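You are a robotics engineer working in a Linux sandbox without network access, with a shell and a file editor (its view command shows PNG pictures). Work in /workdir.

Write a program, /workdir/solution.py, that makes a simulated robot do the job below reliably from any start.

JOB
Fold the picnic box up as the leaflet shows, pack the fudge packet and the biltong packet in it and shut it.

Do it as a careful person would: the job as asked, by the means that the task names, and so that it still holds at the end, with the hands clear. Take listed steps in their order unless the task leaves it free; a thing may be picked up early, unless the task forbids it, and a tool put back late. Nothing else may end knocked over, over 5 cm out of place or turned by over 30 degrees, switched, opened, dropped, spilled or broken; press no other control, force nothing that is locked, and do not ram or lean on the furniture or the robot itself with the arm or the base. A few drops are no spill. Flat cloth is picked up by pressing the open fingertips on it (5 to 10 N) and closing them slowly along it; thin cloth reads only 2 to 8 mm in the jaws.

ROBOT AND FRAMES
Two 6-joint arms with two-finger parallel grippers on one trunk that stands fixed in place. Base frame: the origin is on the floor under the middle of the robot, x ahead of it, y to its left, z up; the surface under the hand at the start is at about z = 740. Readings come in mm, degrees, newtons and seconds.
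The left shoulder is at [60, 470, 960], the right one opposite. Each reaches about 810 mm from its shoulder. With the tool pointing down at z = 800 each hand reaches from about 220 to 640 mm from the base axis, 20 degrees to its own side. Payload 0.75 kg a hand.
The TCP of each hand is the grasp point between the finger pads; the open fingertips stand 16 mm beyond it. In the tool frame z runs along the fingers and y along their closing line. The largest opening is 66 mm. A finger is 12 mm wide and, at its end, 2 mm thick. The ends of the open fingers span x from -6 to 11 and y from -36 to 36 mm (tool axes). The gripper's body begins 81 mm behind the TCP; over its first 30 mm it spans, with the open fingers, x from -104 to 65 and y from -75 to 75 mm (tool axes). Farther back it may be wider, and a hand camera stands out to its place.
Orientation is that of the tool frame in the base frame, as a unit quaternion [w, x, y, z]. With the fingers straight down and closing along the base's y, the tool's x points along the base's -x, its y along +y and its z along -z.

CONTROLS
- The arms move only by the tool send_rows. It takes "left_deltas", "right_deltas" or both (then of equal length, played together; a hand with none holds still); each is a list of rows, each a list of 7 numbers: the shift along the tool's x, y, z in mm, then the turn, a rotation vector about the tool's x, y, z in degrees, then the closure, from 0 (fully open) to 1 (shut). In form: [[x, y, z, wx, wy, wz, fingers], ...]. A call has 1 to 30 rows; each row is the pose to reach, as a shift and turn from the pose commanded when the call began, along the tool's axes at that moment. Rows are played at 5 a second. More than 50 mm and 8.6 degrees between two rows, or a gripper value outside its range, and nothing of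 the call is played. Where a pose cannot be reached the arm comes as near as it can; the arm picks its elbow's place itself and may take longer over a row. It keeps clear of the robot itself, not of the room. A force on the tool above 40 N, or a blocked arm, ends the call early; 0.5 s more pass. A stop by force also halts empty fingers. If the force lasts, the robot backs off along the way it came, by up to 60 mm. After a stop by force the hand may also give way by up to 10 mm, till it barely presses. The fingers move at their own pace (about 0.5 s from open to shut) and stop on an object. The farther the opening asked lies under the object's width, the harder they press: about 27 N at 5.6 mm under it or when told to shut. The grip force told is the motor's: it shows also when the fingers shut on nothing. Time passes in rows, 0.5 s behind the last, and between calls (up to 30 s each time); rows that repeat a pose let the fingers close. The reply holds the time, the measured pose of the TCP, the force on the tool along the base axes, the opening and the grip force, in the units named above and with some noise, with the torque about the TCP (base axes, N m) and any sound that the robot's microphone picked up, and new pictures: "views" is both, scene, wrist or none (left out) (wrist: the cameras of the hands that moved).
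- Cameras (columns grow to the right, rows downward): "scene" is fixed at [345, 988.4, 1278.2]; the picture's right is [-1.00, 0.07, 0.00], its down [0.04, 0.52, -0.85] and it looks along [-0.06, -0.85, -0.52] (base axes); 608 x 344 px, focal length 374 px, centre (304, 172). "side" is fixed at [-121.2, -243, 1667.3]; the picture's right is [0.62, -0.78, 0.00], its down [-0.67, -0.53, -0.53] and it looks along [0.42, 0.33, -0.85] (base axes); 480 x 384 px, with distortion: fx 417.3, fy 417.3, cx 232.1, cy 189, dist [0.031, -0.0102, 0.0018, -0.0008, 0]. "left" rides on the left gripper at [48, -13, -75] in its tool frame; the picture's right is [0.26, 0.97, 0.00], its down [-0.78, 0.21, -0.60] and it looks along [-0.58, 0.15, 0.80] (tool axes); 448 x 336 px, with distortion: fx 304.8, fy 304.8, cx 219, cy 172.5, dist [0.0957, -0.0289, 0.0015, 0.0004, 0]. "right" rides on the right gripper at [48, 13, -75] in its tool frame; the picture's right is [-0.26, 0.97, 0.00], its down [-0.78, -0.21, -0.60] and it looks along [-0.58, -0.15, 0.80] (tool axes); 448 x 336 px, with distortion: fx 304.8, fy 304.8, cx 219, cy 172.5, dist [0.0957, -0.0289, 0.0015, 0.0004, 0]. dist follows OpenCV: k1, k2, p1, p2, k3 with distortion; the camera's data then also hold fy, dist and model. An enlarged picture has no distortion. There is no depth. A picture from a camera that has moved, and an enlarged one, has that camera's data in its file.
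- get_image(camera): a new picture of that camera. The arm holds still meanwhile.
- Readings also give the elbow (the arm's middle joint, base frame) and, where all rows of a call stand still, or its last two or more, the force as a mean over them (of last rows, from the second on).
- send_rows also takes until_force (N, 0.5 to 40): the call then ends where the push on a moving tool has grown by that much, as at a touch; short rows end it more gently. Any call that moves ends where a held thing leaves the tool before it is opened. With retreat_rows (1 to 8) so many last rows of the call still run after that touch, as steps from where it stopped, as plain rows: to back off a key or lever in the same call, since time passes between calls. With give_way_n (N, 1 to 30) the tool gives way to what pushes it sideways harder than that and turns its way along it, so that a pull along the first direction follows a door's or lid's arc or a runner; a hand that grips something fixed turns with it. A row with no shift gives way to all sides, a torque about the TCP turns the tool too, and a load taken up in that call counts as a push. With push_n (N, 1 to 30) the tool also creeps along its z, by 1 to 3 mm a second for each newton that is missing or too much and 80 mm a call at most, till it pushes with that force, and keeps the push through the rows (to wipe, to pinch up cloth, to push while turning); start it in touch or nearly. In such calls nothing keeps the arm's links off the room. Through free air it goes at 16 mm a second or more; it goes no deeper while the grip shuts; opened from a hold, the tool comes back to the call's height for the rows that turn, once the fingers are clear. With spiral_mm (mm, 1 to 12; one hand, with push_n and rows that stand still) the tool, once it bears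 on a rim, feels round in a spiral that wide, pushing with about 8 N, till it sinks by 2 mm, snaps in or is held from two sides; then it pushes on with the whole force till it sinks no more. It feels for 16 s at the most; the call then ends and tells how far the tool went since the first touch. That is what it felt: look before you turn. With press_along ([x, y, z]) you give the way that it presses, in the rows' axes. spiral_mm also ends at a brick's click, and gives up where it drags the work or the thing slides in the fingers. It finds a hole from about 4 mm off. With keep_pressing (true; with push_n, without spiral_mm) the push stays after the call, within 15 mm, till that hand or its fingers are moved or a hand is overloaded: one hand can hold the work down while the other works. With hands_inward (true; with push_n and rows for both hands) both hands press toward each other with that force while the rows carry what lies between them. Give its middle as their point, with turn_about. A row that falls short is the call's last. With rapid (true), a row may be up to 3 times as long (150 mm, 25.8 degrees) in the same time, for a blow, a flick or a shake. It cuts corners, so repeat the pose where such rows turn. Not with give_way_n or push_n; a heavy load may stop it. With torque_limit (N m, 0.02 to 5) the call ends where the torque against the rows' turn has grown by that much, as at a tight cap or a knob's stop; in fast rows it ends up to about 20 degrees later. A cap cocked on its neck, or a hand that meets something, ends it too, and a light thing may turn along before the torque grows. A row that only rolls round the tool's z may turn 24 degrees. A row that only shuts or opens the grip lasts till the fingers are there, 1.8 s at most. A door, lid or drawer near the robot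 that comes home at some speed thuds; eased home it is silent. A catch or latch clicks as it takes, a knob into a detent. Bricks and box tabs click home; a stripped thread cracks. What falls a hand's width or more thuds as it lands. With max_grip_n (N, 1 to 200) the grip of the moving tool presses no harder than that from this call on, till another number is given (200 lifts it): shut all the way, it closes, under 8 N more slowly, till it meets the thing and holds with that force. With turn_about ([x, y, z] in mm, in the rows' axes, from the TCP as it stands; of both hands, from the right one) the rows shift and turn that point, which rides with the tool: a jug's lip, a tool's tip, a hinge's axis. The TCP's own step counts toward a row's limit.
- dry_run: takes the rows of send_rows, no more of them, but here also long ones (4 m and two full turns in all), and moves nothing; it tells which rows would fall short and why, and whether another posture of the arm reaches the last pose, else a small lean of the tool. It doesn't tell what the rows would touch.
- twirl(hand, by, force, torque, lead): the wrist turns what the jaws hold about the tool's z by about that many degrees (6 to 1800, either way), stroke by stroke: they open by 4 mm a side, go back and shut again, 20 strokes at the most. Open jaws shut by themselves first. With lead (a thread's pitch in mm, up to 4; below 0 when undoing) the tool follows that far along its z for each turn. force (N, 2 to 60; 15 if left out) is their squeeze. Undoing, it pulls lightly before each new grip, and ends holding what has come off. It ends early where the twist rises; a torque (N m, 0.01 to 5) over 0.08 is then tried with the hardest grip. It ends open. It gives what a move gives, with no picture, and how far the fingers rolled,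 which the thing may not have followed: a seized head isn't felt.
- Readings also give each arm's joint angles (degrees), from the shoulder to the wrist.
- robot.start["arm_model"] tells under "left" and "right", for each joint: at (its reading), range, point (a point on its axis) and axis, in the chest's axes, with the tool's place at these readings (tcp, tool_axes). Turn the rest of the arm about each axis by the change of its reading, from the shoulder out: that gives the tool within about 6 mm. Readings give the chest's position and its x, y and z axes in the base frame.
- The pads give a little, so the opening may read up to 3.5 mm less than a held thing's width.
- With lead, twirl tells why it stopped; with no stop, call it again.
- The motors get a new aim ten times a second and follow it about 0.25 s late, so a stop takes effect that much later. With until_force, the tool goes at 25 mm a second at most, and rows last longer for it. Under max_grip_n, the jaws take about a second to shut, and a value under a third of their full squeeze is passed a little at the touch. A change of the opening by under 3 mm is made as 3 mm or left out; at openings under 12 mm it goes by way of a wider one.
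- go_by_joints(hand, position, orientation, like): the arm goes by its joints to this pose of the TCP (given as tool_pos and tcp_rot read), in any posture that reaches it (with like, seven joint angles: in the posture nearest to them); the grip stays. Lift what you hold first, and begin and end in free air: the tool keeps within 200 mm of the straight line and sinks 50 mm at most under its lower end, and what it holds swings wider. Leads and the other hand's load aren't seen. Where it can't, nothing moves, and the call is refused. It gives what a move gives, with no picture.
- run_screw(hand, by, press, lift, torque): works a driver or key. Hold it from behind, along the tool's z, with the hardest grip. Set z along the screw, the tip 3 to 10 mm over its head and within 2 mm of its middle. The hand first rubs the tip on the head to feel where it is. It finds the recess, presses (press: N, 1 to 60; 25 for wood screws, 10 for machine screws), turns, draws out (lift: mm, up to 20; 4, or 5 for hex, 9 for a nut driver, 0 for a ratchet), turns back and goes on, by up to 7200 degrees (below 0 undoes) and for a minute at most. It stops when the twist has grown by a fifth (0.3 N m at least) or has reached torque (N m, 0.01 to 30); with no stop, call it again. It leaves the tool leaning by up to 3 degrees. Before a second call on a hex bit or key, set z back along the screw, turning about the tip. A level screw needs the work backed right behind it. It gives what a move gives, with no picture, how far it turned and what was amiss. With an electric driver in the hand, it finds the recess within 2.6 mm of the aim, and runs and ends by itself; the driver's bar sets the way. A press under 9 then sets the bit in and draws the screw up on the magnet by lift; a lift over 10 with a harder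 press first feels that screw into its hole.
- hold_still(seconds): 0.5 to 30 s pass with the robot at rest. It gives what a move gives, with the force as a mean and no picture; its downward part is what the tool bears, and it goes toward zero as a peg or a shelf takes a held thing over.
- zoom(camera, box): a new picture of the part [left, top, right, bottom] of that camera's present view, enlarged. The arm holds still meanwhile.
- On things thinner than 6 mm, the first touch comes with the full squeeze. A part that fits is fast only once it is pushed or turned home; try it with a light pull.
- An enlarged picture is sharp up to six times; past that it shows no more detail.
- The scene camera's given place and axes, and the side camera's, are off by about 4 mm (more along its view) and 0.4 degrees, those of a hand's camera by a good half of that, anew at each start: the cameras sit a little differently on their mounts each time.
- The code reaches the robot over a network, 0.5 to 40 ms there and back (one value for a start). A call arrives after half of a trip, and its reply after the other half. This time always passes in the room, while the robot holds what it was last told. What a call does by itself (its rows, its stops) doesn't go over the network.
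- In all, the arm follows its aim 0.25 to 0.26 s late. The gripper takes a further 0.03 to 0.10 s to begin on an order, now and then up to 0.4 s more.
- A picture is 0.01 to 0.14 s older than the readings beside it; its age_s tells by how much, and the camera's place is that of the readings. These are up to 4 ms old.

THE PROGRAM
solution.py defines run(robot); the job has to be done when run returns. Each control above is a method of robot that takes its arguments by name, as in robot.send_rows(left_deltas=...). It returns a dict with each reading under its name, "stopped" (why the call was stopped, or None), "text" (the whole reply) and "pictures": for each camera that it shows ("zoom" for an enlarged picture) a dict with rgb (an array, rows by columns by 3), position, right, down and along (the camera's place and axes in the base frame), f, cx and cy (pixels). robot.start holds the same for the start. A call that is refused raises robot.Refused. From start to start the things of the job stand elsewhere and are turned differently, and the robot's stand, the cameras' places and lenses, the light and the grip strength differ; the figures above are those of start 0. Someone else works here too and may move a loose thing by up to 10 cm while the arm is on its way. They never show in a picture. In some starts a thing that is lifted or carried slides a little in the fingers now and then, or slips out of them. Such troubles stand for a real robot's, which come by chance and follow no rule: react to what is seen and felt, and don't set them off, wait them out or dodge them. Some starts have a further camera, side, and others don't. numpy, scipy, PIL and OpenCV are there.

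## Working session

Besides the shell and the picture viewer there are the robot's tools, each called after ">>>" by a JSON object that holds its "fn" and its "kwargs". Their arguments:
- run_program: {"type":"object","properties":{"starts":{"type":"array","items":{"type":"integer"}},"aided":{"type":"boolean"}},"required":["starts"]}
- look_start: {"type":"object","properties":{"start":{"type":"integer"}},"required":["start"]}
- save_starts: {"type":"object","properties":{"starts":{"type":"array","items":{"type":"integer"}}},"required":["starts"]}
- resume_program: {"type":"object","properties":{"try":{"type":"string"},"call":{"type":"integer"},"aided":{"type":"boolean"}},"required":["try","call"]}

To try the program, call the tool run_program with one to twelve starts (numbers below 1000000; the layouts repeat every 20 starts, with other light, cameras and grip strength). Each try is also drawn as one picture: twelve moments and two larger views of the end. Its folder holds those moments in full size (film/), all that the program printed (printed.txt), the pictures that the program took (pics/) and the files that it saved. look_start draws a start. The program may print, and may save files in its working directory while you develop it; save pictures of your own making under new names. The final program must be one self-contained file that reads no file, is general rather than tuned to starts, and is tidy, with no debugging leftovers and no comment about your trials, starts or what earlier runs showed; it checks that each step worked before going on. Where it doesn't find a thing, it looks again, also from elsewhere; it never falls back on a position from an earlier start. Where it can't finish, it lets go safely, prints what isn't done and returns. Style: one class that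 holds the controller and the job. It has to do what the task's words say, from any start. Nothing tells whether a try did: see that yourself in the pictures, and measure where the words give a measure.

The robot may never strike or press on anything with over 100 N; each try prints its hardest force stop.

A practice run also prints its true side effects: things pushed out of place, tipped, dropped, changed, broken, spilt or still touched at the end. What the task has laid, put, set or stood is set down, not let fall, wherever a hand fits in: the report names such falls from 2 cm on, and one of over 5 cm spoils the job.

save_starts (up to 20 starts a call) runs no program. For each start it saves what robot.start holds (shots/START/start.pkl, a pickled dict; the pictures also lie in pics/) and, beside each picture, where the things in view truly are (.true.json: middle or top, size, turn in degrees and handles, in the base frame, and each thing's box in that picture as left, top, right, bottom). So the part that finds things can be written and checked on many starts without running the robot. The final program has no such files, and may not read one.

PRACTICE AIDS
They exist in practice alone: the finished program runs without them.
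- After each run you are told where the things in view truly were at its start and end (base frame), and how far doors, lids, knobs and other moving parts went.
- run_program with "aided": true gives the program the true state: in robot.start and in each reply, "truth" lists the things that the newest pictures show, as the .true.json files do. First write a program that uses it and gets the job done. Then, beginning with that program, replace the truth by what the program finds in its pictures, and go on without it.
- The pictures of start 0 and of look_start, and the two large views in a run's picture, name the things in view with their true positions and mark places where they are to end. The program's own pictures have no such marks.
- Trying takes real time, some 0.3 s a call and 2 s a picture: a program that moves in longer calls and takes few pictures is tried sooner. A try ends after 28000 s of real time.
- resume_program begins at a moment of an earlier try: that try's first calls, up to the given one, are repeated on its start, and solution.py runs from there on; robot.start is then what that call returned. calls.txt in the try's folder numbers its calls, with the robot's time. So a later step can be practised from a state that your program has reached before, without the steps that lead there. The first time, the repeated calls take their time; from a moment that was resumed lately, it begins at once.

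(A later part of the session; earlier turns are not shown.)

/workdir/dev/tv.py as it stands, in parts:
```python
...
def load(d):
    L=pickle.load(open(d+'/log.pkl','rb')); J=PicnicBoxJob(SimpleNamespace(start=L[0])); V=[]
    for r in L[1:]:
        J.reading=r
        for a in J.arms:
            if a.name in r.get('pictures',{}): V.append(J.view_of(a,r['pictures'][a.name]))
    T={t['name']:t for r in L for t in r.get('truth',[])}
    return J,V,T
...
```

```bash
cd /workdir; for r in 042 043 044; do echo == $r; grep -E "^\[|HEAR|gap|high" runs/${r}_start12/out.txt | cut -c1-170 | head -70; done
```

```text
== 042
[11] dragged t=14.3  [374.0, 99.0, 742.0] 4.0 0
[25] lift t=35.1 rs:5 [373.0, 100.0, 741.0] 4.0 0
[30] lift t=41.7 rs:15 [373.0, 100.0, 741.0] 4.0 0
   high by 10.2
[35] deep t=49.5 rs:147 rfe:-26 rbe:-26 [373.0, 100.0, 741.0] 5.0 0
    left +y [33.4 41.9 25.8] -y [54.  41.7 24.8] F [ 8.6 -1.5 23.5] T [ -3.9 -34.8   4. ] gap 20.7 gf 2.6 dq [-0.2  0.7  0.5 -1.  -0.2  0.8]
   high by 6.8
[37] deep t=50.2 rs:153 rfe:-47 rbe:-47 [373.0, 100.0, 741.0] 5.0 0
    left +y [31.1 42.  22.5] -y [52.  41.8 21.4] F [ 8.7 -1.5 23.4] T [ -8.3 -27.4  -5. ] gap 20.9 gf 2.6 dq [-0.1  0.5  0.6 -1.  -0.3  0.9]
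   high by 1.4
[39] deep t=51.0 rs:161 rfe:-78 rbe:-78 [373.0, 100.0, 741.0] 5.0 0
    left +y [27.8 41.9 17.2] -y [49.4 41.7 16. ] F [13.7 -6.9 21.9] T [  0.6 -41.2  12. ] gap 21.6 gf 5.2 dq [ 0.2  0.   0.3 -1.   0.1  1. ]
[41] over 164 4 t=55.5 rs:161 rfe:-79 rbe:-79 [373.0, 100.0, 741.0] 5.0 0
[49] rest t=68.7 rs:91 rbe:-43 [374.0, 101.0, 742.0] 5.0 0
== 043
[61] dragged t=82.2 rs:91 rfe:-43 rbe:-43 [385.0, 96.0, 742.0] 3.0 0
[75] lift t=102.7 ls:11 rs:91 rfe:-43 rbe:-43 [385.0, 96.0, 741.0] 3.0 0
   high by 9.5
[80] deep t=110.6 ls:151 lfe:-40 rs:91 rfe:-43 lbe:-39 rbe:-43 [384.0, 95.0, 741.0] 3.0 0
    left +y [-48.  43.  24.] -y [-26.   42.7  25. ] F [-14.7   9.7  30. ] T [  6.1  61.8 -20. ] gap 22.0 gf 5.8 dq [ 0.3  1.1 -0.4 -0.4 -0.5  0. ]
   high by 2.6
[82] deep t=111.4 ls:162 lfe:-79 rs:91 rfe:-43 lbe:-79 rbe:-43 [384.0, 95.0, 741.0] 3.0 0
    left +y [-44.6  43.   17.2] -y [-23.4  42.9  18.1] F [-11.9   8.8  26. ] T [-13.1  38.7 -13. ] gap 21.3 gf 4.2 dq [-0.   0.5 -0.4 -0.6  0.2  0. ]
   high by 2.4
[84] deep t=112.1 ls:162 lfe:-79 rs:91 rfe:-43 lbe:-79 rbe:-43 [385.0, 95.0, 741.0] 3.0 0
    left +y [-45.7  43.1  17. ] -y [-23.9  42.9  18. ] F [-10.4   4.4  29.6] T [ -3.9  60.3 -23. ] gap 21.8 gf 4.8 dq [-0.1  0.5 -0.3 -0.6  0.2  0. ]
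[87] over 164 4 t=117.4 ls:162 lfe:-79 rs:91 rfe:-43 lbe:-79 rbe:-43 [385.0, 95.0, 741.0] 3.0 0
[95] rest t=129.9 ls:94 rs:91 rfe:-43 lbe:-44 rbe:-43 [385.0, 95.0, 742.0] 3.0 0
[106] flat t=156.3 ls:94 lfe:-44 rs:88 rfe:172 lbe:-44 rbe:-43 [386.0, 95.0, 741.0] 3.0 0
   gap 8.1 12.7
[108] right front ear t=158.4 ls:94 lfe:-44 rs:89 rfe:102 lbe:-44 rbe:-43 [386.0, 95.0, 741.0] 3.0 0
[116] flat t=173.3 ls:91 lfe:172 rs:89 rfe:102 lbe:-44 rbe:-43 [386.0, 95.0, 741.0] 3.0 0
   gap 7.5 27.4
[118] left front ear t=175.4 ls:90 lfe:96 rs:89 rfe:102 lbe:-44 rbe:-43 [386.0, 95.0, 741.0] 3.0 0
[135] flat t=216.0 ls:90 lfe:96 rs:91 rfe:102 lbe:-44 rbe:172 [385.0, 95.0, 741.0] 3.0 0
   gap 7.5 12.6
[137] right back ear t=218.2 ls:90 lfe:96 rs:92 rfe:102 lbe:-44 rbe:103 [385.0, 95.0, 741.0] 3.0 0
[145] flat t=233.1 ls:89 lfe:96 rs:92 rfe:102 lbe:172 rbe:103 [385.0, 95.0, 741.0] 3.0 0
   gap 7.3 27.1
[147] left back ear t=235.3 ls:89 lfe:96 rs:92 rfe:102 lbe:96 rbe:103 [385.0, 95.0, 741.0] 3.0 0
[151] pushed t=244.3 ls:92 lfe:96 rs:92 rfe:102 lbe:96 rbe:103 [385.0, 95.0, 741.0] 3.0 0
[153] nudge t=245.7 ls:92 lfe:96 rs:92 rfe:102 lbe:96 rbe:103 [385.0, 95.0, 741.0] 3.0 0
[157] pushed t=250.1 ls:92 lfe:96 rs:92 rfe:102 lbe:96 rbe:103 [385.0, 95.0, 741.0] 3.0 0
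[159] nudge t=251.4 ls:92 lfe:96 rs:92 rfe:102 lbe:96 rbe:103 [385.0, 95.0, 741.0] 3.0 0
[175] lift t=276.0 ls:92 fw:6 lfe:96 wt:-1 iw:-1 rs:92 rfe:102 lbe:96 rbe:103 [386.0, 95.0, 741.0] 3.0 0
[178] 72 t=280.5 ls:92 fw:68 lfe:96 wt:7 iw:6 rs:92 rfe:102 lbe:96 rbe:103 [386.0, 95.0, 741.0] 3.0 0
[181] rest t=283.4 ls:92 fw:30 lfe:96 wt:2 iw:1 rs:92 rfe:102 lbe:96 rbe:103 [386.0, 95.0, 741.0] 3.0 0
[184] up t=287.4 ls:92 fw:87 lfe:96 wt:5 iw:4 rs:92 rfe:102 lbe:96 rbe:103 [386.0, 95.0, 741.0] 3.0 0
[186] down t=289.5 ls:92 fw:91 lfe:100 wt:42 iw:13 rs:92 rfe:102 lbe:96 rbe:103 [386.0, 95.0, 741.0] 3.0 0
    right +y [ -0.9 -54.9  81.5] -y [ -0.5 -99.6  43.7] F [-5.1 -5.7  3.3] T [ 9.7 -6.5  6. ] gap 58.5 gf 0.1 dq [-0.4 -0.   0.2  0.   0.5  0. ]
[188] down t=290.6 ls:92 fw:91 lfe:97 wt:66 iw:27 rs:92 rfe:102 lbe:96 rbe:103 [386.0, 95.0, 741.0] 3.0 0
    right +y [ -0.4 -45.1  55.8] -y [ -0.4 -95.8  26.7] F [-2.4 -5.7  5.4] T [15.   0.2  4. ] gap 58.5 gf 0.1 dq [-0.  -0.1  0.2 -0.4 -0.   0.3]
[190] down t=291.8 ls:91 fw:91 lfe:98 wt:79 iw:46 rs:91 rfe:98 lbe:96 rbe:103 [386.0, 95.0, 741.0] 3.0 0
    right +y [  1.5 -52.5  33.9] -y [  1.3 -92.3  21.1] F [-4.2 -6.6  8. ] T [0.2 4.  3. ] gap 41.8 gf 1.3 dq [ 0.2  0.2  0.1 -0.6 -0.   0.4]
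[193] down t=294.6 ls:91 fw:90 lfe:92 wt:98 iw:55 rs:91 rfe:92 lbe:96 rbe:103 [386.0, 95.0, 741.0] 3.0 0
    right +y [  1.5 -64.1  17.2] -y [  1.6 -91.6  16.3] F [5.  0.2 5.6] T [-26.6   8.4   5. ] gap 27.5 gf 4.4 dq [ 0.2 -0.1  0.1 -0.7  0.6  0.7]
[195] pinch t=296.3 ls:91 fw:89 lfe:90 wt:94 iw:66 rs:91 rfe:90 lbe:96 rbe:103 [386.0, 95.0, 741.0] 3.0 0
    right +y [  1.8 -71.   17.4] -y [  1.8 -92.3  16.7] F [  9.2   9.7 -11.3] T [ 19.2 -16.  -21. ] gap 21.3 gf 23.2 dq [ 0.1 -0.3  0.3 -1.   1.4  0.5]
[197] low 200 12 t=297.9 ls:91 fw:89 lfe:90 wt:90 iw:72 rs:91 rfe:90 lbe:96 rbe:103 [386.0, 95.0, 741.0] 3.0 0
    right +y [  1.6 -71.7  17. ] -y [  1.6 -91.9  16.3] F [-1.  -3.5 14.1] T [ 38.6  -8.  -18. ] gap 20.2 gf 25.9 dq [ 0.2  0.3 -0.1 -1.2  1.5  0.6]
[199] low t=299.0 ls:91 fw:89 lfe:90 wt:87 iw:77 rs:91 rfe:90 lbe:96 rbe:103 [386.0, 95.0, 741.0] 3.0 0
[202] front t=301.5 ls:91 fw:51 lfe:90 wt:54 iw:39 rs:91 rfe:90 lbe:96 rbe:103 [386.0, 95.0, 741.0] 3.0 0
[208] end t=307.0 ls:91 fw:51 lfe:90 wt:54 iw:39 rs:91 rfe:90 lbe:96 rbe:103 [386.0, 95.0, 742.0] 3.0 0
== 044
[166] start t=260.7 lfe:96 rfe:102 lbe:96 rbe:103 [386.0, 95.0, 742.0] 3.0 0
[177] dragged t=273.1 ls:92 lfe:96 rs:92 rfe:102 lbe:96 rbe:103 [344.0, 85.0, 742.0] 3.0 0
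[191] lift t=291.7 ls:92 lfe:96 rs:92 rfe:102 lbe:96 rbe:103 [345.0, 85.0, 741.0] 3.0 0
[196] lift t=299.6 ls:92 fw:1 lfe:96 rs:92 rfe:102 lbe:96 rbe:103 [345.0, 85.0, 741.0] 3.0 0
[201] lift t=307.3 ls:92 fw:5 lfe:96 wt:-1 iw:-1 rs:92 rfe:102 lbe:96 rbe:103 [345.0, 86.0, 741.0] 3.0 0
[204] 72 t=311.8 ls:92 fw:68 lfe:96 wt:7 iw:6 rs:92 rfe:102 lbe:96 rbe:103 [345.0, 86.0, 741.0] 3.0 0
[207] rest t=314.6 ls:92 fw:30 lfe:96 wt:1 iw:1 rs:92 rfe:102 lbe:96 rbe:103 [345.0, 86.0, 741.0] 3.0 0
[210] up t=318.7 ls:92 fw:86 lfe:96 wt:4 iw:4 rs:92 rfe:102 lbe:96 rbe:103 [345.0, 86.0, 741.0] 3.0 0
[212] down t=320.2 ls:92 fw:91 lfe:100 wt:39 iw:14 rs:92 rfe:102 lbe:96 rbe:103 [345.0, 86.0, 741.0] 3.0 0
    right +y [  0.4 -57.   82.9] -y [   0.6 -100.7   45.5] F [-4.5 -4.7  2.9] T [ 8.3  6.6 10. ] gap 57.6 gf 0.1 dq [-0.1  0.2 -0.1 -1.   0.4  0.8]
[214] down t=321.4 ls:92 fw:91 lfe:97 wt:66 iw:26 rs:92 rfe:102 lbe:96 rbe:103 [345.0, 86.0, 741.0] 3.0 0
    right +y [  0.7 -46.5  56.7] -y [  0.8 -96.4  27.8] F [-3.2 -6.5  4.7] T [17.   0.2  0. ] gap 57.6 gf 0.0 dq [ 0.1  0.1 -0.1 -0.6  0.2  0.6]
[216] down t=322.6 ls:91 fw:91 lfe:97 wt:76 iw:45 rs:92 rfe:101 lbe:96 rbe:103 [345.0, 86.0, 741.0] 3.0 0
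    right +y [  1.4 -49.8  36.9] -y [  1.5 -91.8  23.1] F [-4.9 -8.2 10.8] T [ 8.3  6.6 -1. ] gap 44.2 gf 3.6 dq [ 0.2  0.5  0.1 -0.8  0.1  0.6]
[219] down t=325.3 ls:91 fw:90 lfe:92 wt:97 iw:53 rs:91 rfe:92 lbe:96 rbe:103 [345.0, 86.0, 741.0] 3.0 0
    right +y [  2.8 -63.   20.4] -y [  3.  -91.6  19.5] F [ 3.1 -1.7  7.3] T [-29.4  12.4   8. ] gap 28.6 gf 5.4 dq [ 0.3 -0.   0.7 -0.5 -0.   0.8]
[221] low t=326.7 ls:91 fw:90 lfe:91 wt:98 iw:56 rs:91 rfe:92 lbe:96 rbe:103 [345.0, 86.0, 741.0] 3.0 0
[223] pinch t=328.9 ls:91 fw:90 lfe:90 wt:70 iw:110 rs:91 rfe:90 lbe:96 rbe:103 [345.0, 86.0, 741.0] 3.0 0
    right +y [  1.4 -82.4  21.3] -y [  1.4 -91.2  21.1] F [ 3.1 -1.4  0.1] T [-32.9   2.6  -1. ] gap 8.8 gf 12.0 dq [ 0.4  0.6 -0.1 -0.8  0.1  0.7]
[225] low 200 12 t=330.2 ls:91 fw:90 lfe:90 wt:80 iw:101 rs:91 rfe:90 lbe:96 rbe:103 [345.0, 86.0, 741.0] 3.0 0
    right +y [  1.1 -82.1  19.4] -y [  1.1 -91.1  19.2] F [-0.1 -5.1 18.2] T [-23.4  12.1   0. ] gap 9.0 gf 12.3 dq [ 0.4  0.8 -0.5 -1.   0.6  1. ]
   HEAR heard click, click
[227] low 200 22 t=331.2 ls:91 fw:90 lfe:90 wt:80 iw:101 rs:91 rfe:90 lbe:96 rbe:103 [345.0, 86.0, 741.0] 3.0 0
    right +y [  0.6 -82.   12. ] -y [  0.7 -91.5  11.8] F [ 2.2 -0.9 19.6] T [-22.7   7.1  -4. ] gap 9.5 gf 13.4 dq [ 0.3 -0.  -0.5 -1.1  1.1  1. ]
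[229] low 200 26 t=331.9 ls:91 fw:90 lfe:90 wt:80 iw:101 rs:91 rfe:90 lbe:96 rbe:103 [345.0, 86.0, 741.0] 3.0 0
    right +y [  0.  -82.3   7.1] -y [  0.1 -91.5   6.9] F [ 3.3  2.4 19. ] T [-13.6   8.7  -9. ] gap 9.2 gf 13.1 dq [ 0.4 -0.4 -0.7 -1.2  1.8  1.2]
[231] low t=333.6 ls:91 fw:90 lfe:90 wt:80 iw:101 rs:91 rfe:90 lbe:96 rbe:103 [345.0, 86.0, 742.0] 3.0 0
[234] front t=336.3 ls:91 fw:90 lfe:90 wt:80 iw:99 rs:91 rfe:90 lbe:96 rbe:103 [345.0, 86.0, 741.0] 3.0 0
[240] end t=341.5 ls:91 fw:90 lfe:90 wt:80 iw:99 rs:91 rfe:90 lbe:96 rbe:103 [345.0, 86.0, 741.0] 3.0 0
```

```bash
cd /workdir; python3 - <<'E'
import pickle,numpy as np
L=pickle.load(open('runs/050_start0/log.pkl','rb'))
r=L[1]; print([k for k in r]); p=r['pictures']['left']; print({k:v for k,v in p.items() if k!='rgb'})
print(r['truth'][:4])
for t in L[0]['truth']: print(t['name'],t.get('centre'),t.get('size'),t.get('yaw'))
E
cat runs/050_start0/printed.txt | tail -20; tail -5 runs/048_start12/calls.txt
```

```text
['stopped', 'text', 'time', 'left_tool_pos', 'left_tcp_rot', 'left_force', 'left_ft_torque', 'left_finger_gap', 'left_grasp_force', 'left_joint angles', 'left_elbow', 'right_tool_pos', 'right_tcp_rot', 'right_force', 'right_ft_torque', 'right_finger_gap', 'right_grasp_force', 'right_joint angles', 'right_elbow', "left joints allow a turn about the tool's z of", "right joints allow a turn about the tool's z of", 'chest position', 'chest axes', 'truth', 'pictures', 'wall', 'cmd', 'hands', 'g', 'two']
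{'position': array([ 312.1,  319.2, 1179.2]), 'right': array([-0.2283,  0.9667,  0.116 ]), 'down': array([0.9629, 0.2066, 0.1737]), 'along': array([ 0.1439,  0.1514, -0.978 ]), 'f': 304.8, 'cx': 219.0, 'cy': 172.5, 'fy': 304.8, 'dist': array([ 0.0957, -0.0289,  0.0015,  0.0004,  0.    ]), 'model': 'radial', 'age_s': 0.08}
[{'name': 'picnic box', 'centre': [320.0, 197.0, 741.0], 'size': [173.0, 183.0, 3.0], 'yaw': -6.0, 'tilt': 0, 'foot_top_z': [740.0, 743.0]}, {'name': 'fudge packet', 'centre': [229.0, -144.0, 751.0], 'size': [110.0, 45.0, 22.0], 'yaw': -96.0, 'tilt': 0, 'foot_top_z': [740.0, 762.0]}, {'name': 'picnic box inside', 'top': [321.0, 199.0, 743.0], 'size': [146.0, 146.0], 'yaw': -6.0}, {'name': 'biltong packet', 'centre': [352.0, -195.0, 751.0], 'size': [120.0, 50.0, 22.0], 'yaw': 99.0, 'tilt': 0, 'foot_top_z': [740.0, 762.0]}]
picnic box [320.0, 197.0, 741.0] [173.0, 183.0, 3.0] -6.0
fudge packet [229.0, -144.0, 751.0] [110.0, 45.0, 22.0] -96.0
picnic box inside None [146.0, 146.0] -6.0
biltong packet [352.0, -195.0, 751.0] [120.0, 50.0, 22.0] 99.0
picnic box leaflet [574.0, 311.0, 873.0] [420.0, 193.0, 265.0] -90.0
picnic box inner wall [301.0, 21.0, 741.0] None None
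picnic box right back ear [446.0, 301.0, 741.0] None None
picnic box wall top [304.0, 50.0, 741.0] None None
picnic box right lid wing [449.0, 419.0, 741.0] None None
soap mould leaflet [576.0, -126.0, 873.0] [420.0, 193.0, 265.0] 90.0
picnic box back wall [334.0, 315.0, 741.0] None None
picnic box front wall [307.0, 80.0, 741.0] None None
picnic box right front ear [420.0, 68.0, 741.0] None None
picnic box lid [346.0, 427.0, 741.0] None None
picnic box right side [433.0, 185.0, 741.0] None None
picnic box left front ear [195.0, 93.0, 741.0] None None
415 595.1 s zoom
416 595.1 s zoom
417 595.1 s zoom
418 615.7 s hold_still
419 615.7 s zoom
```

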